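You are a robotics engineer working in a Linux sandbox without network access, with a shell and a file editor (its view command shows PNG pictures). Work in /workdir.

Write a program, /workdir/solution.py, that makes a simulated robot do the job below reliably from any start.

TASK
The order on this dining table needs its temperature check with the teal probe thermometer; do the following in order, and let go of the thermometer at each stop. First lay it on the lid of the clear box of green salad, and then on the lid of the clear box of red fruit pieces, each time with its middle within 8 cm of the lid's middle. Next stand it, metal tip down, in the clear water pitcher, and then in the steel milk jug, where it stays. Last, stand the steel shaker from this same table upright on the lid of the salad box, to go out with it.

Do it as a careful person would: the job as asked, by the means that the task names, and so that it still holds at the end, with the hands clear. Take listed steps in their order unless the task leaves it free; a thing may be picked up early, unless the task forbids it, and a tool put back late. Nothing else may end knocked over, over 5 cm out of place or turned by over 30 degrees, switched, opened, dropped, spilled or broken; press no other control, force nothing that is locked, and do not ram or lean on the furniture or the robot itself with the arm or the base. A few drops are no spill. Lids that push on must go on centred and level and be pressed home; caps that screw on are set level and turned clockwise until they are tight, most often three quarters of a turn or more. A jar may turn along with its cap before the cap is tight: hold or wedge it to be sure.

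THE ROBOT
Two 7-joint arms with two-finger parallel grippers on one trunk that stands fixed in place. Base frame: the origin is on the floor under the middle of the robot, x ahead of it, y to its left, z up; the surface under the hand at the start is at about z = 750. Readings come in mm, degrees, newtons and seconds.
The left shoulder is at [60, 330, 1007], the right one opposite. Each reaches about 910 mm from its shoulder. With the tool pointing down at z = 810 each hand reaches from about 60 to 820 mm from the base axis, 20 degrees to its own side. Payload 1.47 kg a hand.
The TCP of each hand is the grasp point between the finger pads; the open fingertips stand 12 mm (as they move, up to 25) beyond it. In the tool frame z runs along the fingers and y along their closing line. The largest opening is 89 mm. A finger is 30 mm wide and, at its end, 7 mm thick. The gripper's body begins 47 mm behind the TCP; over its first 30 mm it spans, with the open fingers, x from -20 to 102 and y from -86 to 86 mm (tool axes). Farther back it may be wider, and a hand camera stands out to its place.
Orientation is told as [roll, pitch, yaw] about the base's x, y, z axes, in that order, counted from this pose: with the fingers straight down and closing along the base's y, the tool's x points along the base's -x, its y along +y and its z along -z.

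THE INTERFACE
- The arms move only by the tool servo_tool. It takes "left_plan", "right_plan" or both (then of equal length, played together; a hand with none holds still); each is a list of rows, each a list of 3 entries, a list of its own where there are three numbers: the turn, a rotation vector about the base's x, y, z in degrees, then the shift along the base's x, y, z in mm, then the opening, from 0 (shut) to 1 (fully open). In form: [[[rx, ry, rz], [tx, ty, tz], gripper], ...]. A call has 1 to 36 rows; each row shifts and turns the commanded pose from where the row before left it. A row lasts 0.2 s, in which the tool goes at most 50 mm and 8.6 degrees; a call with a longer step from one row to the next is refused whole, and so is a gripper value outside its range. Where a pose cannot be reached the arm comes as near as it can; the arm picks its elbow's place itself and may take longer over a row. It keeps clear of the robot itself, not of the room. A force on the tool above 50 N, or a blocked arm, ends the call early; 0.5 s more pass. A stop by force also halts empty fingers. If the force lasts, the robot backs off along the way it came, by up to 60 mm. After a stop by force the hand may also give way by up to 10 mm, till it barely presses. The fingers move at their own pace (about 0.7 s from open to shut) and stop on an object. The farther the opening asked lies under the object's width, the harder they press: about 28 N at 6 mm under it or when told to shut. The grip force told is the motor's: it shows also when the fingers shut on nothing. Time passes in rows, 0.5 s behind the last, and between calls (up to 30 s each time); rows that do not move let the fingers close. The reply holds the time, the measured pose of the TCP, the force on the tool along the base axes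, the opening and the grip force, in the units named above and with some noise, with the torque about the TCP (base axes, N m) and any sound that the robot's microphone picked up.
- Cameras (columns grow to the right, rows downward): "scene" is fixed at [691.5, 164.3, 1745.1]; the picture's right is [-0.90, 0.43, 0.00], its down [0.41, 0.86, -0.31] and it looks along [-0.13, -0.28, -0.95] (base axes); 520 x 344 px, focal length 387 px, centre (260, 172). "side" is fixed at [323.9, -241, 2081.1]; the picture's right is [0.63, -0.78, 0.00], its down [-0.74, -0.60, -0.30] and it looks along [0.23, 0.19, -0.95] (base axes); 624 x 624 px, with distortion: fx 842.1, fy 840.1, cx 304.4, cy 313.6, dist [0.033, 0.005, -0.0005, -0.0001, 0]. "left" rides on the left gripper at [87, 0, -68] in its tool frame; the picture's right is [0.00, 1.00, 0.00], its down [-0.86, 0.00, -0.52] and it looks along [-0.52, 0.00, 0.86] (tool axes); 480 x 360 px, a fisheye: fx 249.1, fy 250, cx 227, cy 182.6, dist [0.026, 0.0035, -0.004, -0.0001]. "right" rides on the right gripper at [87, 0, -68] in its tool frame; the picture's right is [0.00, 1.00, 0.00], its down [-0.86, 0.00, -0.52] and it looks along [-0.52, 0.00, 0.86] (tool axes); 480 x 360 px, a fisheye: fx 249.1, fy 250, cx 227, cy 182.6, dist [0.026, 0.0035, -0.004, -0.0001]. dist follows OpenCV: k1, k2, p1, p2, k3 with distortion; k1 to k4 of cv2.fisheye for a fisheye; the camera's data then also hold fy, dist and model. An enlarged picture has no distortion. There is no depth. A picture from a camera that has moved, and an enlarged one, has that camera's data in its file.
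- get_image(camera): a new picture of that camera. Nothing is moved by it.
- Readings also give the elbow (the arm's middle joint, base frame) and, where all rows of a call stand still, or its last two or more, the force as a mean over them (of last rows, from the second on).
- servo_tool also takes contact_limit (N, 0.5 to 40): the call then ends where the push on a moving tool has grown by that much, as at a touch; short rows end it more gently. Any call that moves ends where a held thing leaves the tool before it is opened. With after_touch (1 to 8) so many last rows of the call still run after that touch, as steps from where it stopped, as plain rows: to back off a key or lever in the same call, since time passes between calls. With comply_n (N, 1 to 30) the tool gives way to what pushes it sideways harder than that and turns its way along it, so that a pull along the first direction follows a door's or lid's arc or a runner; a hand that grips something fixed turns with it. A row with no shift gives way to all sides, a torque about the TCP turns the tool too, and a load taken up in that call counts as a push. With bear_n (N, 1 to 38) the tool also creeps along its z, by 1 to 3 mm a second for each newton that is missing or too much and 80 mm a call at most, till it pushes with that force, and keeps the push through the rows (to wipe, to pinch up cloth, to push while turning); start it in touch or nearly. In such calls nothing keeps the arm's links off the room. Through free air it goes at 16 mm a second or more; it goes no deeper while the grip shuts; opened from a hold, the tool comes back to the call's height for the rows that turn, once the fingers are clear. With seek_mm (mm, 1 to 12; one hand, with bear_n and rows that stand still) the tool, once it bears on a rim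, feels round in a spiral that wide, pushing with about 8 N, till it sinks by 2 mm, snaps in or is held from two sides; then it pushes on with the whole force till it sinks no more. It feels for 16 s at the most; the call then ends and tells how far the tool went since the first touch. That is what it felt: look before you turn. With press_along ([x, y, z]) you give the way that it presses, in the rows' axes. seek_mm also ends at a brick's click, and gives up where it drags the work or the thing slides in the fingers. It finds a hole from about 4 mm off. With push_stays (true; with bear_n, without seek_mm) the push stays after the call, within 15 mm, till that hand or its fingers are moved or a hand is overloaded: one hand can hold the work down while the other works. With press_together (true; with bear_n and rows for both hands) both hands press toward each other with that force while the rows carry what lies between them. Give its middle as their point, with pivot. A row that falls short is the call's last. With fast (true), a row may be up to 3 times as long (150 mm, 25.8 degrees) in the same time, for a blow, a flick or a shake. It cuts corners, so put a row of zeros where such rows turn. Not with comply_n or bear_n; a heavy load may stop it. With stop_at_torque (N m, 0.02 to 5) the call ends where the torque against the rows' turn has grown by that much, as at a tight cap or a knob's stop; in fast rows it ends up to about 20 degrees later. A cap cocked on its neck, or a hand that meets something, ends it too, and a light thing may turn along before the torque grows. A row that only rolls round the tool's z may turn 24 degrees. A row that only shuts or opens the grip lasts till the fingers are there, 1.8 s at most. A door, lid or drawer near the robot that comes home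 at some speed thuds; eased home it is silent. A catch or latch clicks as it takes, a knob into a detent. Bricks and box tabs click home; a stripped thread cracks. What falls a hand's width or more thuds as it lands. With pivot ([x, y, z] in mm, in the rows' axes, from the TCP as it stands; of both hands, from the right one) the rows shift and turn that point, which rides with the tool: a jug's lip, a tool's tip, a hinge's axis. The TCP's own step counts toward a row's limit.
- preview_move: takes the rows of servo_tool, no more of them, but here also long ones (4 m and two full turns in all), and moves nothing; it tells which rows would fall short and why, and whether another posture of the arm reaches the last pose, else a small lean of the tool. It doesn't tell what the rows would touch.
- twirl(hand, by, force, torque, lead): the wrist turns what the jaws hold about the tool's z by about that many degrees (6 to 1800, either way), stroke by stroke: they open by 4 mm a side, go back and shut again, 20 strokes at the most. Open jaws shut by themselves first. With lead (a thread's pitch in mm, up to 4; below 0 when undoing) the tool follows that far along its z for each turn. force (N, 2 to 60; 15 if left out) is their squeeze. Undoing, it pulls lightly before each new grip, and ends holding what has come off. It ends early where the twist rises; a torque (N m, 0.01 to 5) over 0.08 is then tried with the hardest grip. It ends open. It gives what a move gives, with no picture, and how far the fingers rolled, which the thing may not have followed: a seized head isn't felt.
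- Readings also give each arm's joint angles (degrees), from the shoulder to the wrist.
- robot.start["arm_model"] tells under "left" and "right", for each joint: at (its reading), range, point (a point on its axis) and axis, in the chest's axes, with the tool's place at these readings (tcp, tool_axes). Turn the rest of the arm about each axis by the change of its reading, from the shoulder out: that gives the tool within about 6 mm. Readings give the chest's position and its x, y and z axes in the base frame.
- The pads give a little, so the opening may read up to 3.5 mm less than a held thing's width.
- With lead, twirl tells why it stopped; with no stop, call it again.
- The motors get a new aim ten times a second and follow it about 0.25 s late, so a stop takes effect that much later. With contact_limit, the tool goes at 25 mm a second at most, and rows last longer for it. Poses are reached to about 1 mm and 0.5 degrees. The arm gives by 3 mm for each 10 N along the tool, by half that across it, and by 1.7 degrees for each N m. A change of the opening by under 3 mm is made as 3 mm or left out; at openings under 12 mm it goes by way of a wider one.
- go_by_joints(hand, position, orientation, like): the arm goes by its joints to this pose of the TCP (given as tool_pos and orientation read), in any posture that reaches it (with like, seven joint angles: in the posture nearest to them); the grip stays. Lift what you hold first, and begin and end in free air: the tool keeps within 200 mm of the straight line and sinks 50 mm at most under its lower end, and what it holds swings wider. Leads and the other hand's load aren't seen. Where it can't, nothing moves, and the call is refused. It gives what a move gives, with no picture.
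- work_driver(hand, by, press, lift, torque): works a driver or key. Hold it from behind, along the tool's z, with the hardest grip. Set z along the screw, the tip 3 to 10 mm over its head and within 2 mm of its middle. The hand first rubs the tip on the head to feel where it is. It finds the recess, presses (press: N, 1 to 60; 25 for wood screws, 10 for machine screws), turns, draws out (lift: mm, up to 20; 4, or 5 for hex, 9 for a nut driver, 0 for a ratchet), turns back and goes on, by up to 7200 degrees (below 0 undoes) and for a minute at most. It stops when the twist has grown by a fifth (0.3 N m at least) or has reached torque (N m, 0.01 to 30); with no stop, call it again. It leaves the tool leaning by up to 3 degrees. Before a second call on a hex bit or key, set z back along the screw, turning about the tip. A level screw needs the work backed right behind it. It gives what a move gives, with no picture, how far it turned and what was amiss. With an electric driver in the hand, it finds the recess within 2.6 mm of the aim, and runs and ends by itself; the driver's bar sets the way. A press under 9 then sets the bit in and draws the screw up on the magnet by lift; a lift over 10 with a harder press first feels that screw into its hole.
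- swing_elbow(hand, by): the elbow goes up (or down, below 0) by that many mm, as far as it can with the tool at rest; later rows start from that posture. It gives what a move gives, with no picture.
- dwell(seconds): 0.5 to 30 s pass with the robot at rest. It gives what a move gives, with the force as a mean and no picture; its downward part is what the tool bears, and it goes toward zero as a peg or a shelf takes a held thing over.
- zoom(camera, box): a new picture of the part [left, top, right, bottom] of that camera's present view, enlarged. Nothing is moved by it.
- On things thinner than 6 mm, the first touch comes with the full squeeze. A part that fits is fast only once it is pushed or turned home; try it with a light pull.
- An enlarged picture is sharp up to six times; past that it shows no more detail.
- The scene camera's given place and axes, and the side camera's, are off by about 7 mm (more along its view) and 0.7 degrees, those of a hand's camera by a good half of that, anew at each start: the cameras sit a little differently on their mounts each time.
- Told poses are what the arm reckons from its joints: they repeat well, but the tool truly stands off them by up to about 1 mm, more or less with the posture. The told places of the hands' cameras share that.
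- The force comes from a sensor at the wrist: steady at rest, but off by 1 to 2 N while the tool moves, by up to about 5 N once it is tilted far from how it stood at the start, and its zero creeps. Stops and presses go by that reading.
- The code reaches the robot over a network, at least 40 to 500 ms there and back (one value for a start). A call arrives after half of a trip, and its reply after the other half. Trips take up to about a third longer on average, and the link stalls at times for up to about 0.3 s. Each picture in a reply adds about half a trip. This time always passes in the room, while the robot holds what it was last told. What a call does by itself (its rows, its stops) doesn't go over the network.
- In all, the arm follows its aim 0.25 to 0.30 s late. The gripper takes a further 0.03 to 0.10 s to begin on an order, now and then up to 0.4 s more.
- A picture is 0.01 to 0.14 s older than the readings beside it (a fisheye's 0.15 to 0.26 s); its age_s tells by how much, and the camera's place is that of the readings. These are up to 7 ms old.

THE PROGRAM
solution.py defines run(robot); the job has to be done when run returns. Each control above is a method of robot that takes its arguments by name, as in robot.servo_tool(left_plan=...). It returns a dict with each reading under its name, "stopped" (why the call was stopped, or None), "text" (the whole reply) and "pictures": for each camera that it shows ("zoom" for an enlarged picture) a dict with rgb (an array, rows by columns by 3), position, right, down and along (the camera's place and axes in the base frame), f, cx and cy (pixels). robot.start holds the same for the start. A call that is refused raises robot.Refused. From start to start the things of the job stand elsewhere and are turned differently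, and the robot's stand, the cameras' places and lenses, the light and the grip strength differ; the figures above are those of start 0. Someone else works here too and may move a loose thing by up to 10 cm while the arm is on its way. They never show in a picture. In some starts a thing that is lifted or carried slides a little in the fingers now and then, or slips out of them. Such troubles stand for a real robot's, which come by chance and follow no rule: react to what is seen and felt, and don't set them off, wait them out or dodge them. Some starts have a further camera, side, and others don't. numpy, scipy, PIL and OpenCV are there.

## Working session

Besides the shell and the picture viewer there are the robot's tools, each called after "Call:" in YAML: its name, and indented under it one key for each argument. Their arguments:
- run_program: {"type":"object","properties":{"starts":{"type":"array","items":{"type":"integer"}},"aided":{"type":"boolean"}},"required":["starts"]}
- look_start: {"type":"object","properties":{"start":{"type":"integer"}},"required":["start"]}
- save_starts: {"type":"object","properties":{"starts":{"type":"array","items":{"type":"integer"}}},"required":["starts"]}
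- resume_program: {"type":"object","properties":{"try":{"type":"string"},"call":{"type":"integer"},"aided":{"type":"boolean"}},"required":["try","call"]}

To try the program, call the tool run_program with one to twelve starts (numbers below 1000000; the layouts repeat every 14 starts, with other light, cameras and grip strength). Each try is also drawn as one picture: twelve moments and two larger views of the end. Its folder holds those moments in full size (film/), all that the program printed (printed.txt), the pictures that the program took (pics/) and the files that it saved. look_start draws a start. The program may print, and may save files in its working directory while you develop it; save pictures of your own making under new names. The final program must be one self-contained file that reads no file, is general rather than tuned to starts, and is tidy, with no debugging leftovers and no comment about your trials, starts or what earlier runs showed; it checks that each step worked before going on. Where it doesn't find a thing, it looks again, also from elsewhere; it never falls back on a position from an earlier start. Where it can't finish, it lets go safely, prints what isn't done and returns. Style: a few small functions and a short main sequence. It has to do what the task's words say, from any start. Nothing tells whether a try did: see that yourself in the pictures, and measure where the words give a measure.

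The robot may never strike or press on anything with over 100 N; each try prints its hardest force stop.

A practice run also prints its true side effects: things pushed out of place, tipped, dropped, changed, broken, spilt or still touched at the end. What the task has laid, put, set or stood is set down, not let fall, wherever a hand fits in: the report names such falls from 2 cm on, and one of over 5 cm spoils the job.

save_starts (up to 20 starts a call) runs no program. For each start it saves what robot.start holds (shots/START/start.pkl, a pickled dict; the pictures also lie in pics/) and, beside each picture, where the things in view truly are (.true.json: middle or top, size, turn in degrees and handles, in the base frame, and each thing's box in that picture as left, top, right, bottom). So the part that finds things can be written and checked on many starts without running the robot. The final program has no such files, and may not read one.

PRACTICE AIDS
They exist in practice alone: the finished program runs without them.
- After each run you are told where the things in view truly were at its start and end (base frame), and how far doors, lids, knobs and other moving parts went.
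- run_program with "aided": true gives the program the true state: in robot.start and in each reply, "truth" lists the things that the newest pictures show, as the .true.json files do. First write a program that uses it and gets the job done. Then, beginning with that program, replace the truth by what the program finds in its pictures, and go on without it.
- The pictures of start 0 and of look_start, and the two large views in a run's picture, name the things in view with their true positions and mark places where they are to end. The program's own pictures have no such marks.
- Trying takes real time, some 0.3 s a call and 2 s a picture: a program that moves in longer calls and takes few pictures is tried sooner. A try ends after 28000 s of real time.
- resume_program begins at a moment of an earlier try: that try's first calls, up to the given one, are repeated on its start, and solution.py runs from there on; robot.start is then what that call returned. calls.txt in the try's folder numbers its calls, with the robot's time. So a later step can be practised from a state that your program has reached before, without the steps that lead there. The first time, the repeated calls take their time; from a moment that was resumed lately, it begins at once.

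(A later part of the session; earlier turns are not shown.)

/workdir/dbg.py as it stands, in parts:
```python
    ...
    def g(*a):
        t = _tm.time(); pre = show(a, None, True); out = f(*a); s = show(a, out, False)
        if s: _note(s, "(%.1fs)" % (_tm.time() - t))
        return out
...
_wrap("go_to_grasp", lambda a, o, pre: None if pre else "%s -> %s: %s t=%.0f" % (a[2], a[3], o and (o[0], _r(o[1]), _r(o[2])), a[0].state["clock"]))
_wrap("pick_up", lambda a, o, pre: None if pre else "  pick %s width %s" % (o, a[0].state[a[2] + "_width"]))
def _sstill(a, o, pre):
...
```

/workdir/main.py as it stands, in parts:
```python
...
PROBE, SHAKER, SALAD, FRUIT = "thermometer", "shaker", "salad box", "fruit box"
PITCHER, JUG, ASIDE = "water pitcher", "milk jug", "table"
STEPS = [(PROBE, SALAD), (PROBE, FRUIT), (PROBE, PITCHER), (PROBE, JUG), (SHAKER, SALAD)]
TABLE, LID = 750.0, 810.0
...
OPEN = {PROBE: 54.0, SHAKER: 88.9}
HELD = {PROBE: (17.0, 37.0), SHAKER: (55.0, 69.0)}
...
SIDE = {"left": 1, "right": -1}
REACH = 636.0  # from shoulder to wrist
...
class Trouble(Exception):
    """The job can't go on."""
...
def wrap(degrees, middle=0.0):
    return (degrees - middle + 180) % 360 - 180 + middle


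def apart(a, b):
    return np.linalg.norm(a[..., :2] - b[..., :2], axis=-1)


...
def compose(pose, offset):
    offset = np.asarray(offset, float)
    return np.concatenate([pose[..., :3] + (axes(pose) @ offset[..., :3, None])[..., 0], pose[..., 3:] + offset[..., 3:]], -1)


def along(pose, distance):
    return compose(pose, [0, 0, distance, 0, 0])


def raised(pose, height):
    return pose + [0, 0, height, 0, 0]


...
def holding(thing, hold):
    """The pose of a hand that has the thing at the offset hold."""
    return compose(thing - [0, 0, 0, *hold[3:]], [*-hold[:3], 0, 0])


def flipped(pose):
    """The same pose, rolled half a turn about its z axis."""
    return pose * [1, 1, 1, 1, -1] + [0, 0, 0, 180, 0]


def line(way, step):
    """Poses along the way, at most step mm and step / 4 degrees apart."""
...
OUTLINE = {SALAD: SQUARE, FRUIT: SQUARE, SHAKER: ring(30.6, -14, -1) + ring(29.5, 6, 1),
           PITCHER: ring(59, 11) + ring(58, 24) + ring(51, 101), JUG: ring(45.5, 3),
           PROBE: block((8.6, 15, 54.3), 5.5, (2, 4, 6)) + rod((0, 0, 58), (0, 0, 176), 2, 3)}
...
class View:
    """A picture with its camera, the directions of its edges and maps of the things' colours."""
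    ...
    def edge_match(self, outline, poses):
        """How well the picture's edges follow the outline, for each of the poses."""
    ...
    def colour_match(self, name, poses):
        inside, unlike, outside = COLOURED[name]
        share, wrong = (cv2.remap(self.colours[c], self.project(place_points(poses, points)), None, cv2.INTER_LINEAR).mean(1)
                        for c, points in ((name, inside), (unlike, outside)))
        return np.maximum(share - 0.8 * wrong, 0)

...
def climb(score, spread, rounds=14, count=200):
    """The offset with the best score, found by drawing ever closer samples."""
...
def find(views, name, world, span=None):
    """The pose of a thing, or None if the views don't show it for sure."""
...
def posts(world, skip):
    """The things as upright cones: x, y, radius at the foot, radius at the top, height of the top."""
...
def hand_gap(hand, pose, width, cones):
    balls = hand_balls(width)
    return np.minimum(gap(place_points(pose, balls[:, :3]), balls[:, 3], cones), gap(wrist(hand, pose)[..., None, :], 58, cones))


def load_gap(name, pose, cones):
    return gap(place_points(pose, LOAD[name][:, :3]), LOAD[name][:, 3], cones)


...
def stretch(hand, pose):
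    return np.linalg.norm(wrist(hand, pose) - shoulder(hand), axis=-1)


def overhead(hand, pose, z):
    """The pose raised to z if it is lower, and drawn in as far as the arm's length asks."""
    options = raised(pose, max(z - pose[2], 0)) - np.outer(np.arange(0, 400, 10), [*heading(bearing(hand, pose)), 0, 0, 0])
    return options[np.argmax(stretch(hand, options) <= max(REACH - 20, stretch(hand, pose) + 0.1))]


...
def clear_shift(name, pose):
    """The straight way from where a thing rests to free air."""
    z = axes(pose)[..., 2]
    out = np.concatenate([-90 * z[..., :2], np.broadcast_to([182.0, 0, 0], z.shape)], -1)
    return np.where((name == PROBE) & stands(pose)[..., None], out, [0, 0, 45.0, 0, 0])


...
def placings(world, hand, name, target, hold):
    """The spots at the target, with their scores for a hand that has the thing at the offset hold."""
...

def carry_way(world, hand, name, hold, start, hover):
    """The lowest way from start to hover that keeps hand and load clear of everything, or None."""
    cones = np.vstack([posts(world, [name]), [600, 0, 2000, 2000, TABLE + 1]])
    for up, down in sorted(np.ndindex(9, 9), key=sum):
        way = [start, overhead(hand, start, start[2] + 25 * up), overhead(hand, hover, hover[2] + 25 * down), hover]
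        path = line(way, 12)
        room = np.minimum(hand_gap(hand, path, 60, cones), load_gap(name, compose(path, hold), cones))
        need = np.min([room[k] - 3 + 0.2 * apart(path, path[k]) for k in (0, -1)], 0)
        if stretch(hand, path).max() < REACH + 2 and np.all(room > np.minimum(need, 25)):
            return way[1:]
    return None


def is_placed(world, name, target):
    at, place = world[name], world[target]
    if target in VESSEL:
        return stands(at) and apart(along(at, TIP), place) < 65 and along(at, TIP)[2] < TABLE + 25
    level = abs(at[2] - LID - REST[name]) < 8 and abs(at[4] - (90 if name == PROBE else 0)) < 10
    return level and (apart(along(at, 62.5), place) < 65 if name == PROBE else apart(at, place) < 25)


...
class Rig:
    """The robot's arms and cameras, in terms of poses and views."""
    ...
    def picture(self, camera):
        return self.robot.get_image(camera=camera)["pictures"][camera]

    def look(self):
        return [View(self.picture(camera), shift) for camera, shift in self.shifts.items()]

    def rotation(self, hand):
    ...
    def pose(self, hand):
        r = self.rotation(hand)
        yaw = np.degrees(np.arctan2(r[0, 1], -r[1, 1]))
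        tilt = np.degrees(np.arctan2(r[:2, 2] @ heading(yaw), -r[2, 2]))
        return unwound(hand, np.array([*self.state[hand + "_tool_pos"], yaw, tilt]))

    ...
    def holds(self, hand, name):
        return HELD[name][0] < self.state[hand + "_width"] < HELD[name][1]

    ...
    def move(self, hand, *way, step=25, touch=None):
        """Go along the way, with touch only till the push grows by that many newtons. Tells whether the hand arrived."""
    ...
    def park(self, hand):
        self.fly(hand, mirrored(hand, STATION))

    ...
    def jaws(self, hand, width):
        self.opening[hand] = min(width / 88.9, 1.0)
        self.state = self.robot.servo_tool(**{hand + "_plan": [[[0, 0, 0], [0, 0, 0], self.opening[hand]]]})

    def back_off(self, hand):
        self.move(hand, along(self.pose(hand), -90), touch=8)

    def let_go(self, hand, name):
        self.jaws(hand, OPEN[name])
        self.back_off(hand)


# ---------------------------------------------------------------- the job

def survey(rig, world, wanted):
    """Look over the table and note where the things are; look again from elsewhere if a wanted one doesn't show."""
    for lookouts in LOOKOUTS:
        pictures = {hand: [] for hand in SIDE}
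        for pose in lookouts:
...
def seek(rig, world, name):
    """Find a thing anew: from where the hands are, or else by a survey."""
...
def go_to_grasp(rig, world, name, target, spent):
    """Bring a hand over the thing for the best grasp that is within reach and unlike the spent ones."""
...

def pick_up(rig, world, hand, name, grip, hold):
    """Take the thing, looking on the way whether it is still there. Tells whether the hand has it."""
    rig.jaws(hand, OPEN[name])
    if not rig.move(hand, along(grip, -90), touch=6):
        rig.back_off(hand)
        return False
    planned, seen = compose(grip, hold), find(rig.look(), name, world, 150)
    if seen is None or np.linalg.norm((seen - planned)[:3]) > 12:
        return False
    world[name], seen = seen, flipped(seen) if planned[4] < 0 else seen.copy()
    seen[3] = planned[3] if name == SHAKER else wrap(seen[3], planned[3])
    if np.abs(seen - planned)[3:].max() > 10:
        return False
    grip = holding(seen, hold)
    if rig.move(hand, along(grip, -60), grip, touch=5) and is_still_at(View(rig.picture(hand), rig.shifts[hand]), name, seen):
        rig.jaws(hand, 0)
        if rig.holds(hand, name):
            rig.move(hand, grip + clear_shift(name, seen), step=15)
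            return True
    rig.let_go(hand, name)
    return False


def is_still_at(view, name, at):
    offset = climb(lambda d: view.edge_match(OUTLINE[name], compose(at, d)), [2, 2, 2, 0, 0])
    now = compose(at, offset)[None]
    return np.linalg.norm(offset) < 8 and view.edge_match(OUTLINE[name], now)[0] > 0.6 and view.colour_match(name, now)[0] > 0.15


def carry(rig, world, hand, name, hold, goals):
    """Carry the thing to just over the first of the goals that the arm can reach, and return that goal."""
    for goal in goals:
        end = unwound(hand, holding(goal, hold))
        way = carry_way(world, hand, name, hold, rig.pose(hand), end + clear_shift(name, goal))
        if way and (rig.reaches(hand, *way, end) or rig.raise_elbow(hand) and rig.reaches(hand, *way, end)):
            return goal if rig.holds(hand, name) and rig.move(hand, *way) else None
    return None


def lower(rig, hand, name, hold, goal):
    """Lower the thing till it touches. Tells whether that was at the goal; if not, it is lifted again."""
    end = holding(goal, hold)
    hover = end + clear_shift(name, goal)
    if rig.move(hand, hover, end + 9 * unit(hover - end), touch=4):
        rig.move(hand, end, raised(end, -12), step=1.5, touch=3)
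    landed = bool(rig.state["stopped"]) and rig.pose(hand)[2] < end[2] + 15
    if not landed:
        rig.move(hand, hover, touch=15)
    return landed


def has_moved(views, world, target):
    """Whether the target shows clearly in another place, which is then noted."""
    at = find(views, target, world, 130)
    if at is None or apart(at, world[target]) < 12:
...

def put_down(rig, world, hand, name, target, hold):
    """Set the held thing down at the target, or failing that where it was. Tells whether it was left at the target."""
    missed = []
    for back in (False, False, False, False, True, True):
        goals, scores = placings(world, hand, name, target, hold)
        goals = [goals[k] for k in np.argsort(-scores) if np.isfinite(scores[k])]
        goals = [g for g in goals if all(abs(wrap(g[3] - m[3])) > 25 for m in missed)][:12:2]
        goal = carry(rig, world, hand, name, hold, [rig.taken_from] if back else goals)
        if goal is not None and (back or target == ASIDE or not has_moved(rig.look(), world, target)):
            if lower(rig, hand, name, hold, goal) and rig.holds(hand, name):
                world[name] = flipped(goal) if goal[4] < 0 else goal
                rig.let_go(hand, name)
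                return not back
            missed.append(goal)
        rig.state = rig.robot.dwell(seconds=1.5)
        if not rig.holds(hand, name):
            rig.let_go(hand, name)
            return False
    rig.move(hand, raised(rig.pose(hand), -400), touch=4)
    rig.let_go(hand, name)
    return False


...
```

```bash
cd /workdir && python3 - <<'E'
s=open('main.py').read()
def swap(a,b,new):
    global s
    i=s.index(a); j=s.index(b,i) if b else len(s); s=s[:i]+new+s[j:]
swap('def carry_way(','def is_placed(','''def carry_way(world, hand, name, hold, start, hover):
    """The lowest way from start to hover that keeps hand and load clear, else the least tight one, or None."""
    cones = np.vstack([posts(world, [name]), [600, 0, 2000, 2000, TABLE + 1]])
    best, least_lack = None, 12
    for up, down in sorted(np.ndindex(9, 9), key=sum):
        way = [start, overhead(hand, start, start[2] + 25 * up), overhead(hand, hover, hover[2] + 25 * down), hover]
        path = line(way, 12)
        room = np.minimum(hand_gap(hand, path, 60, cones), load_gap(name, compose(path, hold), cones))
        need = np.min([room[k] - 3 + 0.2 * apart(path, path[k]) for k in (0, -1)], 0)
        lack = max(np.max(np.minimum(need, 25) - room), 0)
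        if lack < least_lack and stretch(hand, path).max() < REACH + 2:
            best, least_lack = way[1:], lack
    return best


''')
swap('    def let_go(self','# ---------------------------------------------------------------- the job','''    def let_go(self, hand, name):
        self.jaws(hand, OPEN[name])
        self.back_off(hand)

    def set_down(self, hand, name):
        """Lower the thing straight down till it touches, and leave it there."""
        self.move(hand, raised(self.pose(hand), -400), touch=4)
        self.let_go(hand, name)


''')
swap('def pick_up(','def carry(','''def is_still_at(view, name, at):
    offset = climb(lambda d: view.edge_match(OUTLINE[name], compose(at, d)), [2, 2, 2, 0, 0])
    now = compose(at, offset)[None]
    return np.linalg.norm(offset) < 8 and view.edge_match(OUTLINE[name], now)[0] > 0.6 and view.colour_match(name, now)[0] > 0.15


def pick_up(rig, world, name, hand, grip, hold):
    """Take the thing, looking on the way whether it is still there. Tells whether the hand has it."""
    rig.jaws(hand, OPEN[name])
    if not rig.move(hand, along(grip, -90), touch=6):
        rig.back_off(hand)
        return False
    planned, seen = compose(grip, hold), find(rig.look(), name, world, 150)
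    if seen is None or np.linalg.norm((seen - planned)[:3]) > 12:
        return False
    world[name], seen = seen, flipped(seen) if planned[4] < 0 else seen.copy()
    seen[3] = planned[3] if name == SHAKER else wrap(seen[3], planned[3])
    if np.abs(seen - planned)[3:].max() > 10:
        return False
    grip = holding(seen, hold)
    if rig.move(hand, along(grip, -60), grip, touch=5) and is_still_at(rig.view(hand), name, seen):
        rig.jaws(hand, 0)
        if rig.holds(hand, name):
            rig.move(hand, grip + clear_shift(name, seen), step=15)
        if rig.holds(hand, name):
            return True
    rig.let_go(hand, name)
    return False


''')
swap('def put_down(',None,'''def put_down(rig, world, name, target, hand, grip, hold):
    """Set the held thing down at the target, or failing that where it was. Tells whether it was left at the target."""
    missed = []
    for back in (False, False, False, False, True, True):
        goals, scores = placings(world, hand, name, target, hold)
        goals = [goals[k] for k in np.argsort(-scores) if np.isfinite(scores[k])]
        goals = [g for g in goals if all(abs(wrap(g[3] - m[3])) > 25 for m in missed)][:12:2]
        goal = carry(rig, world, hand, name, hold, [compose(grip, hold)] if back else goals)
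        if goal is not None and (back or target == ASIDE or not has_moved(rig.look(), world, target)):
            if lower(rig, hand, name, hold, goal) and rig.holds(hand, name):
                world[name] = flipped(goal) if goal[4] < 0 else goal
                rig.let_go(hand, name)
                return not back
            missed.append(goal)
        rig.state = rig.robot.dwell(seconds=1.5)
        if not rig.holds(hand, name):
            rig.let_go(hand, name)
            return False
    rig.set_down(hand, name)
    return False


def transfer(rig, world, name, target):
    """Put a thing at the target. If no grasp leads there, it is first left where it can be taken in a better way."""
    spent = []
    for _ in range(14):
        for stop in [target] + [PITCHER] * (target == JUG) + [ASIDE]:
            plan = go_to_grasp(rig, world, name, stop, spent)
            if plan:
                break
        else:
            raise Trouble(f"I can't get hold of the {name} where it is")
        put = pick_up(rig, world, name, *plan) and put_down(rig, world, name, stop, *plan)
        seek(rig, world, name)
        if put and is_placed(world, name, target):
            return
        spent.append(plan[:2])
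    raise Trouble(f"the {name} doesn't stay at the {target}")


def confirm(rig, world, name, target):
    """See with the hands clear that a thing is still at its target, and put it back if it isn't."""
    for hand in SIDE:
        rig.park(hand)
    seek(rig, world, name)
    if not is_placed(world, name, target):
        transfer(rig, world, name, target)


def run(robot):
    rig, world = Rig(robot), {}
    left = [(transfer, *step) for step in STEPS] + [(confirm, *step) for step in STEPS[-2:]]
    try:
        survey(rig, world, set(OUTLINE))
        while left:
            action, name, target = left[0]
            action(rig, world, name, target)
            left.pop(0)
    except (Trouble, robot.Refused) as trouble:
        print(f"Stopped: {trouble}. Not done: " + ", ".join(f"{a.__name__} {n} at {t}" for a, n, t in left))
    for hand in SIDE:
        for name in HELD:
            if rig.opening[hand] == 0 and rig.holds(hand, name):
                rig.set_down(hand, name)
        rig.park(hand)
''')
s=s.replace('''    def look(self):
        return [View(self.picture(camera), shift) for camera, shift in self.shifts.items()]
''','''    def view(self, camera):
        return View(self.picture(camera), self.shifts[camera])

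    def look(self):
        return [self.view(camera) for camera in self.shifts]
''')
open('main.py','w').write(s)
d=open('dbg.py').read()
d=d.replace('''"  pick %s width %s" % (o, a[0].state[a[2] + "_width"])''','''"  pick %s width %s" % (o, a[0].state[a[3] + "_width"])''')
open('dbg.py','w').write(d)
E
cat main.py dbg.py > solution.py; python3 -c "import solution" ; rm -f notes.txt; export OMP_NUM_THREADS=1 && (timeout 560 python3 chain.py 0 > c0.txt 2>&1 &  timeout 560 python3 chain.py 1 > c1.txt 2>&1; wait); cat c0.txt c1.txt | grep -E "NO|LOOP|rror"
```

```text
0 salad [586. -73.   1.] gap 4 ['NOHOLD'] 1
2 milk  [ 596. -134.  317.] gap 18 ['NOHOLD'] 1
6 milk  [ 610. -233.  261.] gap 0 ['NOHOLD'] 1
12 fruit [656.  50. 185.] gap 2 ['NOHOLD'] 1
12 milk  [ 664. -186.  150.] gap 24 ['NOHOLD'] 1
3 milk  [ 553. -293.  235.] gap 2 ['NOHOLD'] 1
3 milk  [ 581. -220.  135.] gap 15 ['NOHOLD'] 1
13 fruit [635.   2.  47.] gap 6 ['NOHOLD'] 1
```

Call:
run_program:
  starts: [11,20,21,22,23,24,25,26,27,28,29,30]
  aided: true

```text
start 11: the program ran to its end; ended at 326 s after 168 calls; force stops 0; side effects: none; picture: runs/010_start11/film.png
truly, at the start (base frame, mm): probe thermometer middle [481.0, -76.0, 760.0], turned -180.0 degrees; salad box middle [726.0, 67.0, 780.0], turned -10.0 degrees; fruit box middle [393.0, 81.0, 780.0], turned 125.0 degrees; water pitcher top [540.0, -300.0, 754.0], turned -100.0 degrees; oregano shaker middle [440.0, 230.0, 815.0], turned 0.0 degrees; water pitcher middle [540.0, -329.0, 830.0], turned 0.0 degrees
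truly, at the end (base frame, mm): probe thermometer middle [823.0, -90.0, 859.0], turned -180.0 degrees; salad box middle [726.0, 67.0, 780.0], turned -10.0 degrees; fruit box middle [393.0, 81.0, 780.0], turned 125.0 degrees; oregano shaker middle [724.0, 68.0, 875.0], turned 55.0 degrees; water pitcher middle [540.0, -329.0, 830.0], turned 0.0 degrees

start 20: the program ran to its end; ended at 243 s after 148 calls; force stops 0; side effects: none; picture: runs/010_start20/film.png
truly, at the start (base frame, mm): probe thermometer middle [410.0, -175.0, 760.0], turned 92.0 degrees; salad box middle [687.0, 56.0, 780.0], turned 117.0 degrees; fruit box middle [375.0, 42.0, 780.0], turned -139.0 degrees; water pitcher top [540.0, -300.0, 754.0], turned -100.0 degrees; oregano shaker middle [440.0, 230.0, 815.0], turned 0.0 degrees; water pitcher middle [540.0, -329.0, 830.0], turned 0.0 degrees; milk jug middle [730.0, -216.0, 825.0], turned -6.0 degrees
truly, at the end (base frame, mm): probe thermometer middle [725.0, -184.0, 859.0], turned 171.0 degrees; salad box middle [687.0, 56.0, 780.0], turned 117.0 degrees; fruit box middle [375.0, 42.0, 780.0], turned -139.0 degrees; oregano shaker middle [688.0, 57.0, 875.0], turned -30.0 degrees; water pitcher middle [540.0, -328.0, 830.0], turned 0.0 degrees

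start 21: the program ran to its end; ended at 468 s after 229 calls; force stops 0; side effects: none; picture: runs/010_start21/film.png
truly, at the start (base frame, mm): probe thermometer middle [460.0, -42.0, 760.0], turned -85.0 degrees; salad box middle [661.0, 113.0, 780.0], turned 103.0 degrees; fruit box middle [350.0, 112.0, 780.0], turned -102.0 degrees; oregano shaker middle [390.0, 280.0, 815.0], turned 0.0 degrees; water pitcher middle [490.0, -279.0, 830.0], turned 0.0 degrees; milk jug middle [598.0, -83.0, 825.0], turned 11.0 degrees
truly, at the end (base frame, mm): probe thermometer middle [598.0, -48.0, 859.0], turned 60.0 degrees; salad box middle [661.0, 113.0, 780.0], turned 103.0 degrees; fruit box middle [350.0, 112.0, 780.0], turned -102.0 degrees; water pitcher top [490.0, -250.0, 754.0], turned -100.0 degrees; oregano shaker middle [660.0, 112.0, 875.0], turned -21.0 degrees; water pitcher middle [490.0, -279.0, 830.0], turned 0.0 degrees

start 22: the program ran to its end; ended at 113 s after 56 calls; force stops 0; side effects: none; picture: runs/010_start22/film.png
truly, at the start (base frame, mm): probe thermometer middle [492.0, -8.0, 760.0], turned 5.0 degrees; salad box middle [587.0, 184.0, 780.0], turned 138.0 degrees; fruit box middle [402.0, 164.0, 780.0], turned 118.0 degrees; water pitcher top [490.0, -200.0, 754.0], turned -100.0 degrees; oregano shaker middle [390.0, 330.0, 815.0], turned 0.0 degrees; water pitcher middle [490.0, -229.0, 830.0], turned 0.0 degrees; milk jug middle [731.0, -11.0, 825.0], turned 120.0 degrees
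truly, at the end (base frame, mm): probe thermometer middle [556.0, 156.0, 820.0], turned 40.0 degrees; salad box middle [587.0, 184.0, 780.0], turned 138.0 degrees; fruit box middle [402.0, 164.0, 780.0], turned 118.0 degrees; oregano shaker middle [390.0, 330.0, 815.0], turned 0.0 degrees; water pitcher middle [490.0, -229.0, 830.0], turned 0.0 degrees
Stopped: I can't get hold of the thermometer where it is. Not done: transfer thermometer at fruit box, transfer thermometer at water pitcher, transfer thermometer at milk jug, transfer shaker at salad box, confirm thermometer at milk jug, confirm shaker at salad box

start 23: the program ran to its end; ended at 257 s after 173 calls; force stops 0; side effects: none; picture: runs/010_start23/film.png
truly, at the start (base frame, mm): probe thermometer middle [410.0, -54.0, 760.0], turned 15.0 degrees; salad box middle [631.0, 166.0, 780.0], turned 131.0 degrees; fruit box middle [365.0, 172.0, 780.0], turned 62.0 degrees; oregano shaker middle [440.0, 330.0, 815.0], turned 0.0 degrees; water pitcher middle [540.0, -229.0, 830.0], turned 0.0 degrees; milk jug middle [693.0, -65.0, 825.0], turned -11.0 degrees
truly, at the end (base frame, mm): probe thermometer middle [691.0, -32.0, 859.0], turned 150.0 degrees; salad box middle [631.0, 166.0, 780.0], turned 131.0 degrees; fruit box middle [365.0, 172.0, 780.0], turned 62.0 degrees; oregano shaker middle [634.0, 167.0, 875.0], turned -22.0 degrees; water pitcher middle [540.0, -229.0, 830.0], turned 0.0 degrees

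start 24: the program ran to its end; ended at 279 s after 190 calls; force stops 0; side effects: none; picture: runs/010_start24/film.png
truly, at the start (base frame, mm): probe thermometer middle [404.0, -125.0, 760.0], turned 103.0 degrees; salad box middle [563.0, 66.0, 780.0], turned -89.0 degrees; fruit box middle [374.0, 91.0, 780.0], turned 66.0 degrees; oregano shaker middle [440.0, 230.0, 815.0], turned 0.0 degrees; water pitcher middle [540.0, -329.0, 830.0], turned 0.0 degrees; milk jug middle [724.0, -124.0, 825.0], turned -139.0 degrees
truly, at the end (base frame, mm): probe thermometer middle [734.0, -145.0, 859.0], turned 179.0 degrees; salad box middle [563.0, 66.0, 780.0], turned -89.0 degrees; fruit box middle [374.0, 91.0, 780.0], turned 66.0 degrees; water pitcher top [540.0, -299.0, 754.0], turned -100.0 degrees; oregano shaker middle [565.0, 70.0, 875.0], turned -77.0 degrees; water pitcher middle [540.0, -328.0, 830.0], turned 0.0 degrees

start 25: the program ran to its end; ended at 297 s after 180 calls; force stops 0; side effects: none; picture: runs/010_start25/film.png
truly, at the start (base frame, mm): probe thermometer middle [481.0, -76.0, 760.0], turned -180.0 degrees; salad box middle [726.0, 67.0, 780.0], turned -10.0 degrees; fruit box middle [393.0, 81.0, 780.0], turned 125.0 degrees; water pitcher top [540.0, -300.0, 754.0], turned -100.0 degrees; oregano shaker middle [440.0, 230.0, 815.0], turned 0.0 degrees; water pitcher middle [540.0, -329.0, 830.0], turned 0.0 degrees
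truly, at the end (base frame, mm): probe thermometer middle [822.0, -92.0, 859.0], turned -178.0 degrees; salad box middle [726.0, 67.0, 780.0], turned -10.0 degrees; fruit box middle [393.0, 81.0, 780.0], turned 125.0 degrees; water pitcher top [540.0, -300.0, 754.0], turned -100.0 degrees; oregano shaker middle [724.0, 68.0, 875.0], turned 55.0 degrees; water pitcher middle [540.0, -328.0, 830.0], turned 0.0 degrees

start 26: the program ran to its end; ended at 265 s after 152 calls; force stops 0; side effects: none; picture: runs/010_start26/film.png
truly, at the start (base frame, mm): probe thermometer middle [460.0, -138.0, 760.0], turned -76.0 degrees; salad box middle [639.0, 139.0, 780.0], turned 73.0 degrees; fruit box middle [413.0, 53.0, 780.0], turned -173.0 degrees; water pitcher top [590.0, -250.0, 754.0], turned -100.0 degrees; oregano shaker middle [490.0, 280.0, 815.0], turned 0.0 degrees; water pitcher middle [590.0, -279.0, 830.0], turned 0.0 degrees
truly, at the end (base frame, mm): probe thermometer middle [706.0, -98.0, 859.0], turned 152.0 degrees; salad box middle [639.0, 139.0, 780.0], turned 73.0 degrees; fruit box middle [413.0, 53.0, 780.0], turned -173.0 degrees; oregano shaker middle [639.0, 137.0, 875.0], turned -20.0 degrees; water pitcher middle [590.0, -279.0, 830.0], turned 0.0 degrees

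start 27: the program ran to its end; ended at 335 s after 174 calls; force stops 0; side effects: none; picture: runs/010_start27/film.png
truly, at the start (base frame, mm): probe thermometer middle [312.0, -4.0, 760.0], turned -85.0 degrees; salad box middle [603.0, 82.0, 780.0], turned 132.0 degrees; fruit box middle [446.0, 31.0, 780.0], turned -108.0 degrees; water pitcher top [490.0, -300.0, 754.0], turned -100.0 degrees; oregano shaker middle [390.0, 230.0, 815.0], turned 0.0 degrees; water pitcher middle [490.0, -329.0, 830.0], turned 0.0 degrees; milk jug middle [755.0, -101.0, 825.0], turned -5.0 degrees
truly, at the end (base frame, mm): probe thermometer middle [750.0, -73.0, 859.0], turned -171.0 degrees; salad box middle [603.0, 82.0, 780.0], turned 132.0 degrees; fruit box middle [446.0, 31.0, 780.0], turned -108.0 degrees; oregano shaker middle [603.0, 87.0, 875.0], turned -21.0 degrees; water pitcher middle [490.0, -329.0, 830.0], turned 0.0 degrees

start 28: the program ran to its end; ended at 256 s after 152 calls; force stops 0; side effects: none; picture: runs/010_start28/film.png
truly, at the start (base frame, mm): probe thermometer middle [474.0, -134.0, 760.0], turned 77.0 degrees; salad box middle [868.0, 10.0, 780.0], turned 90.0 degrees; fruit box middle [598.0, 7.0, 780.0], turned -86.0 degrees; oregano shaker middle [490.0, 230.0, 815.0], turned 0.0 degrees; water pitcher middle [590.0, -329.0, 830.0], turned 0.0 degrees
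truly, at the end (base frame, mm): probe thermometer middle [799.0, -158.0, 859.0], turned 179.0 degrees; salad box middle [868.0, 10.0, 780.0], turned 90.0 degrees; fruit box middle [598.0, 7.0, 780.0], turned -86.0 degrees; water pitcher top [590.0, -300.0, 754.0], turned -100.0 degrees; oregano shaker middle [867.0, 8.0, 875.0], turned -65.0 degrees; water pitcher middle [590.0, -328.0, 830.0], turned 0.0 degrees

start 29: the program ran to its end; ended at 309 s after 169 calls; force stops 0; side effects: none; picture: runs/010_start29/film.png
truly, at the start (base frame, mm): probe thermometer middle [428.0, -186.0, 760.0], turned -176.0 degrees; salad box middle [810.0, 47.0, 780.0], turned -125.0 degrees; fruit box middle [384.0, 50.0, 780.0], turned 0.0 degrees; water pitcher top [540.0, -300.0, 754.0], turned -100.0 degrees; oregano shaker middle [440.0, 230.0, 815.0], turned 0.0 degrees; water pitcher middle [540.0, -329.0, 830.0], turned 0.0 degrees; milk jug middle [652.0, 49.0, 825.0], turned 4.0 degrees
truly, at the end (base frame, mm): probe thermometer middle [643.0, 73.0, 859.0], turned -140.0 degrees; salad box middle [810.0, 47.0, 780.0], turned -125.0 degrees; fruit box middle [387.0, 52.0, 780.0], turned 0.0 degrees; water pitcher top [540.0, -300.0, 754.0], turned -100.0 degrees; oregano shaker middle [813.0, 50.0, 875.0], turned -80.0 degrees; water pitcher middle [540.0, -329.0, 830.0], turned 0.0 degrees

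start 30: the program ran to its end; ended at 268 s after 169 calls; force stops 0; side effects: none; picture: runs/010_start30/film.png
truly, at the start (base frame, mm): probe thermometer middle [408.0, -43.0, 760.0], turned -6.0 degrees; salad box middle [572.0, 67.0, 780.0], turned 68.0 degrees; fruit box middle [380.0, 123.0, 780.0], turned -56.0 degrees; water pitcher top [540.0, -200.0, 754.0], turned -100.0 degrees; oregano shaker middle [440.0, 330.0, 815.0], turned 0.0 degrees; water pitcher middle [540.0, -229.0, 830.0], turned 0.0 degrees; milk jug middle [778.0, 134.0, 825.0], turned 60.0 degrees
truly, at the end (base frame, mm): probe thermometer middle [744.0, 148.0, 859.0], turned -179.0 degrees; salad box middle [573.0, 67.0, 780.0], turned 68.0 degrees; fruit box middle [380.0, 123.0, 780.0], turned -56.0 degrees; oregano shaker middle [573.0, 66.0, 875.0], turned 3.0 degrees; water pitcher middle [540.0, -229.0, 830.0], turned 0.0 degrees
```

```bash
cd /workdir; cat runs/010_start22/notes.txt | cut -c1-210; echo; cat runs/010_start21/notes.txt | cut -c1-210
```

```text
    find salad box [0, 2, 4, 1, 3, 5] [588.7, 183.5, 810.0, 44.3, 0.0] ev [0.58, 0.32, 0.22, 0.3, 0.27, 0.11] err [1.7, -0.5, 0.0, -3.7, 0.0] (1.7s)
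    find fruit box [0, 2, 4, 1, 3, 5] [407.5, 167.1, 810.0, 27.5, 0.0] ev [0.53, 0.44, 0.15, 0.62, 0.08, 0.32] err [5.5, 3.1, 0.0, -0.5, 0.0] (0.7s)
    find shaker [0, 2, 4, 1, 3, 5] [391.1, 333.4, 859.0, 0.0, 0.0] ev [1.06, 0.13, 0.95, 0.0, 0.43, 0.02] err [1.1, 3.4, 0.0, 0.0, 0.0] (0.8s)
    find water pitcher [0, 2, 4, 1, 3, 5] [488.7, -202.3, 910.0, 272.0, 0.0] ev [0.31, 0.28, 0.24, 0.97, 0.97, 0.52] err [-1.3, -2.3, 0.0, 2.0, 0.0] (1.5s)
    find milk jug [0, 2, 4, 1, 3, 5] [706.5, -25.3, 900.0, 30.0, 0.0] ev [0.57, 1.05, 0.53, 0.27, 0.97, 0.81] err [0.5, 0.3, 0.0, -0.1, 0.0] (0.6s)
    find thermometer [0, 2, 4, 1, 3, 5] [555.0, -1.8, 760.0, 186.6, 90.0] ev [0.69, 0.51, 0.76, 0.75, 1.12, 0.4] err [0.8, 0.6, 0.0, 1.5, 0.0] (2.8s)
thermometer -> salad box: ('right', [540.8, -3.5, 781.4, 6.6, 25.0], [3.9, 0.0, 25.4, 0.0, -115.0]) t=42 (23.4s)
    find thermometer [7, 8, 9] [554.3, -4.2, 757.9, 184.6, 93.2] ev [0.6, 1.56, 0.87] err [0.0, -1.8, -2.1, -0.6, 3.2] (2.7s)
    still True [10] (0.0s)
  pick True width 32.0 (50.3s)
  carry [604.0, 196.4, 820.0, 400.0, -90.0] width 32.0 (15.3s)
    find salad box [11, 12, 13] None (0.2s)
    true slide [0.4, -0.4, -2.1, -0.0, 3.4]
  lower True off [0.2, 0.1, 2.8, 0.1, -0.1] (18.8s)
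    find thermometer [14, 15, 16] [607.8, 198.0, 820.0, 219.5, 90.0] ev [1.49, 1.14, 0.79] err [3.6, 2.1, 0.0, -0.1, 0.0] (1.1s)
  placed True (0.0s)
thermometer -> fruit box: ('left', [614.4, 203.4, 839.5, 39.5, 10.0], [-11.8, -0.0, 17.8, 0.0, -100.0]) t=94 (42.4s)
    find thermometer [17, 18, 19] [602.7, 196.8, 807.4, 220.2, 91.1] ev [1.21, 0.63, 0.48] err [-1.4, 1.0, -12.6, 0.6, 1.1] BAD (1.0s)
  pick False width 54.0 (21.5s)
    find thermometer [20, 21, 22] [602.6, 196.9, 806.1, 219.7, 92.2] ev [1.25, 0.63, 0.45] err [-1.6, 1.1, -13.9, 0.1, 2.2] BAD (1.2s)
thermometer -> fruit box: None t=100 (0.3s)
thermometer -> table: None t=100 (0.3s)

    find salad box [0, 2, 4, 1, 3, 5] [660.4, 112.5, 810.0, 11.1, 0.0] ev [0.61, 0.29, 0.24, 0.39, 0.21, 0.01] err [-0.6, -0.5, 0.0, -1.9, 0.0] (2.0s)
    find fruit box [0, 2, 4, 1, 3, 5] [353.7, 114.8, 810.0, -12.4, 0.0] ev [0.44, 0.31, 0.0, 0.4, 0.03, 0.43] err [3.7, 2.8, 0.0, -0.4, 0.0] (1.0s)
    find shaker [0, 2, 4, 1, 3, 5] [391.5, 285.1, 859.0, 0.0, 0.0] ev [1.49, 0.26, 0.76, 0.09, 0.41, 0.0] err [1.5, 5.1, 0.0, 0.0, 0.0] (1.2s)
    find water pitcher [0, 2, 4, 1, 3, 5] [488.4, -251.9, 910.0, 272.0, 0.0] ev [0.39, 0.38, 0.2, 0.83, 0.92, 0.63] err [-1.6, -1.9, 0.0, 2.0, 0.0] (1.6s)
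    find milk jug [0, 2, 4, 1, 3, 5] [592.9, -53.9, 900.0, 280.0, 0.0] ev [0.62, 0.72, 0.39, 0.58, 0.42, 0.83] err [0.1, 0.6, 0.0, -0.4, 0.0] (0.6s)
    find thermometer [0, 2, 4, 1, 3, 5] [465.7, -104.8, 755.3, 94.3, 93.0] ev [1.11, 0.0, 0.08, 1.02, 0.96, 0.83] err [0.1, -0.5, -4.7, -0.8, 3.0] (2.9s)
thermometer -> salad box: ('left', [461.6, -50.5, 779.3, -85.7, 35.0], [30.8, -0.0, 50.9, 0.0, -128.0]) t=38 (17.8s)
    find thermometer [7, 8, 9] [467.7, -104.3, 763.7, 94.8, 94.7] ev [1.78, 0.41, 1.08] err [2.1, -0.1, 3.7, -0.3, 4.7] (1.0s)
    still True [10] (0.0s)
  pick True width 32.5 (54.0s)
  carry [679.2, 105.7, 820.0, 340.0, -90.0] width 32.0 (21.7s)
    find salad box [11, 12, 13] None (0.2s)
    true slide [-5.3, 0.6, 5.8, -0.3, 0.9]
  lower True off [0.3, 0.1, 8.2, 0.1, -0.1] (14.5s)
    find thermometer [14, 15, 16] [682.6, 106.5, 815.0, 158.9, 89.3] ev [1.34, 0.83, 1.0] err [4.2, 0.8, -5.0, -0.3, -0.7] (1.2s)
  placed True (0.0s)
thermometer -> fruit box: ('left', [704.6, 98.0, 834.9, -21.1, 10.0], [-26.6, 0.0, 15.5, 0.0, -99.3]) t=84 (25.2s)
    find thermometer [17, 18, 19] [679.3, 107.2, 820.0, 159.3, 90.0] ev [1.53, 0.47, 0.0] err [0.9, 1.5, 0.0, 0.2, 0.0] (1.0s)
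    still True [20] (0.0s)
  pick True width 32.0 (48.4s)
  carry [360.5, 96.0, 820.0, 290.0, -90.0] width 32.0 (17.3s)
    find fruit box [21, 22, 23] None (0.2s)
    true slide [-0.4, -0.4, 0.2, 0.1, 0.1]
  lower True off [-0.1, -0.9, 0.4, 0.1, 0.0] (18.4s)
    find thermometer [24, 25, 26] [362.2, 96.4, 816.6, 109.8, 89.9] ev [1.62, 1.11, 0.32] err [1.8, 1.1, -3.4, -0.3, -0.1] (1.2s)
  placed True (0.0s)
thermometer -> water pitcher: ('right', [378.6, 51.0, 836.7, 109.8, 50.0], [15.5, 0.0, 49.9, 0.0, 39.9]) t=130 (31.3s)
    find thermometer [27, 28, 29] [361.3, 95.2, 820.0, 110.0, 90.0] ev [0.36, 1.52, 1.13] err [0.9, -0.1, 0.0, -0.1, 0.0] (1.0s)
    still True [30] (0.0s)
  pick True width 32.0 (52.3s)
  carry [454.7, -223.7, 917.3, 320.0, 25.6] width 32.0 (26.5s)
    find water pitcher [31, 32, 33] None (0.2s)
    true slide [1.3, -0.2, 0.3, -0.7, -0.3]
  lower True off [0.2, 0.5, 3.7, 0.4, 0.3] (39.3s)
    find thermometer [34, 35, 36] [454.4, -223.8, 913.0, 319.5, 29.4] ev [0.07, 1.53, 1.53] err [-1.1, -0.5, 0.5, -0.5, 0.0] (1.0s)
  placed True (0.0s)
thermometer -> milk jug: ('left', [437.2, -209.1, 957.4, -40.5, 19.4], [6.6, 0.0, 49.4, 0.0, 10.0]) t=186 (32.2s)
    find thermometer [37, 38, 39] [456.9, -222.3, 910.1, 319.4, 30.2] ev [1.4, 1.35, 1.24] err [1.4, 1.0, -2.3, -0.6, 0.8] (0.9s)
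    still True [40] (0.0s)
  pick True width 32.0 (51.2s)
  carry [559.7, -34.7, 920.3, 330.0, 23.3] width 32.0 (12.9s)
    find milk jug [41, 42, 43] [594.4, -52.7, 900.0, 282.0, 0.0] ev [1.09, 0.83, 0.93] err [1.6, 1.8, 0.0, 1.6, 0.0] (0.1s)
    true slide [-2.4, -1.0, 25.9, 2.5, -0.7]
    move left short by [2.2, -1.9, -17.2, 0.1, -0.3] stopped in row 19 (left hand): the force on the tool changed by as much as was asked; the commanded pose now l 32.0 t 214.6
  lower False off [-32.4, 17.7, 180.7, 0.0, -0.5] (61.8s)
  carry [573.8, -20.7, 920.3, 300.0, 23.3] width 32.0 (8.4s)
    find milk jug [44, 45, 46] [594.8, -53.2, 900.0, 282.0, 0.0] ev [1.14, 0.96, 0.54] err [2.4, 1.3, 0.0, 0.8, 0.0] (0.1s)
    true slide [-1.7, -0.7, 25.7, 2.1, -0.7]
    move left short by [1.6, -2.9, -15.9, 0.2, -0.8] stopped in row 19 (left hand): the force on the tool changed by as much as was asked; the commanded pose now l 32.0 t 236.1
  lower False off [-17.6, 32.4, 182.8, -0.2, -0.7] (60.0s)
  carry [554.6, -53.9, 920.3, 0.0, 23.3] width 32.0 (10.7s)
    find milk jug [47, 48, 49] [593.5, -52.0, 900.0, 282.0, 0.0] ev [0.99, 0.72, 1.1] err [1.1, 2.5, 0.0, 0.8, 0.0] (0.1s)
    true slide [-1.6, -1.0, 26.0, 2.1, -0.4]
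    move left short by [2.1, 0.0, -15.7, -0.1, -0.6] stopped in row 19 (left hand): the force on the tool changed by as much as was asked; the commanded pose now l 32.0 t 258.7
  lower False off [-36.9, 0.1, 182.2, 0.1, -0.5] (58.6s)
  carry [592.9, -15.6, 920.3, 270.0, 23.3] width 32.0 (15.3s)
    find milk jug [50, 51, 52] [594.3, -55.8, 900.0, 282.0, 0.0] ev [1.01, 0.98, 0.99] err [1.9, -1.3, 0.0, 0.8, 0.0] (0.1s)
    true slide [-1.3, -0.4, 26.2, 2.2, 0.5]
    move left short by [-0.2, -1.0, -16.3, 0.1, 0.0] stopped in row 19 (left hand): the force on the tool changed by as much as was asked; the commanded pose now l 32.0 t 282.1
  lower False off [-0.2, 36.6, 181.1, -0.0, -0.2] (61.4s)
  carry [454.4, -223.8, 913.0, -40.5, 29.4] width 32.0 (12.8s)
    true slide [-12.5, -271.9, 14.2, -47.1, -5.1]
    move left short by [3.1, -3.0, -19.2, -0.2, -0.1] stopped in row 19 (left hand): the force on the tool changed by as much as was asked; the commanded pose now l 32.0 t 303.9
  lower False off [-33.2, 28.4, 181.9, 0.2, 0.3] (53.5s)
  carry [454.4, -223.8, 913.0, -40.5, 29.4] width 32.0 (7.6s)
    true slide [-12.0, -272.3, 15.0, -47.2, -4.8]
    move left short by [2.9, -3.4, -17.6, -0.2, -0.4] stopped in row 19 (left hand): the force on the tool changed by as much as was asked; the commanded pose now l 32.0 t 323.4
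  lower False off [-33.4, 28.6, 183.0, -0.2, -0.1] (64.4s)
    move left short by [-0.5, -0.1, -291.5, -0.0, -0.2] stopped in row 13 (left hand): the force on the tool changed by as much as was asked; the commanded pose now l 32.0 t 338.6
    find thermometer [53, 54, 55] [394.6, -98.0, 758.3, 279.2, 93.3] ev [1.01, 1.18, 1.46] err [0.9, 2.4, -1.7, -0.2, 3.3] (1.2s)
thermometer -> milk jug: ('right', [388.3, -59.1, 775.6, 99.2, -10.0], [-35.8, 0.0, 23.9, 0.0, -83.3]) t=355 (31.3s)
    find thermometer [56, 57, 58] [394.5, -99.8, 761.8, 278.7, 89.0] ev [0.15, 1.75, 0.61] err [0.8, 0.5, 1.8, -0.8, -1.0] (1.3s)
    still True [59] (0.0s)
  pick True width 32.0 (57.4s)
  carry [612.0, -20.7, 920.3, 420.0, -23.3] width 32.0 (24.9s)
    find milk jug [60, 61, 62] None (0.1s)
    true slide [-1.8, 0.4, 2.6, -0.3, -1.1]
  lower True off [0.5, 0.4, 4.5, 0.0, -0.5] (44.6s)
    find thermometer [63, 64, 65] [613.2, -22.5, 912.4, 240.2, 28.7] ev [0.12, 1.28, 0.97] err [1.2, -0.6, -1.6, -1.6, 0.4] (1.2s)
  placed True (0.0s)
shaker -> salad box: ('right', [391.0, 284.3, 860.7, 60.0, 30.0], [0.0, 0.0, 2.0, 0.0, -30.0]) t=408 (27.8s)
    find shaker [66, 67, 68] [466.1, 263.5, 859.0, 0.0, 0.0] ev [1.37, 0.6, 1.36] err [4.1, 1.5, 0.0, 0.0, 0.0] (0.2s)
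  pick False width 88.8 (18.5s)
    find shaker [69, 70, 71] [465.9, 263.8, 859.0, 0.0, 0.0] ev [1.32, 0.61, 1.43] err [3.9, 1.8, 0.0, 0.0, 0.0] (0.3s)
shaker -> salad box: ('left', [465.5, 263.9, 861.0, -15.0, 10.0], [-0.0, -0.0, 2.0, 0.0, -10.0]) t=428 (37.5s)
    find shaker [72, 73, 74] [462.0, 264.2, 859.0, 0.0, 0.0] ev [1.6, 0.07, 0.4] err [0.0, 2.2, 0.0, 0.0, 0.0] (0.2s)
    still True [75] (0.0s)
  pick True width 63.5 (46.9s)
  carry [660.4, 112.5, 919.0, 320.0, 0.0] width 63.5 (12.7s)
    find salad box [76, 77, 78] None (0.2s)
  lower True off [-0.7, 0.1, 0.7, -0.0, 0.2] (17.4s)
    find shaker [79, 80, 81] [661.3, 113.7, 919.0, 0.0, 0.0] ev [1.51, 0.17, 0.11] err [1.3, 1.7, 0.0, 0.0, 0.0] (0.3s)
  placed True (0.0s)
    find thermometer [82, 83, 84] [615.2, -21.5, 910.7, 238.4, 28.7] ev [0.07, 1.15, 1.06] err [3.2, 0.3, -3.3, -3.4, 0.4] (0.9s)
  placed True (0.0s)
    find shaker [85, 86, 87] [669.0, 112.8, 919.0, 0.0, 0.0] ev [1.56, 0.13, 0.8] err [9.0, 0.8, 0.0, 0.0, 0.0] BAD (0.3s)
  placed True (0.0s)
```

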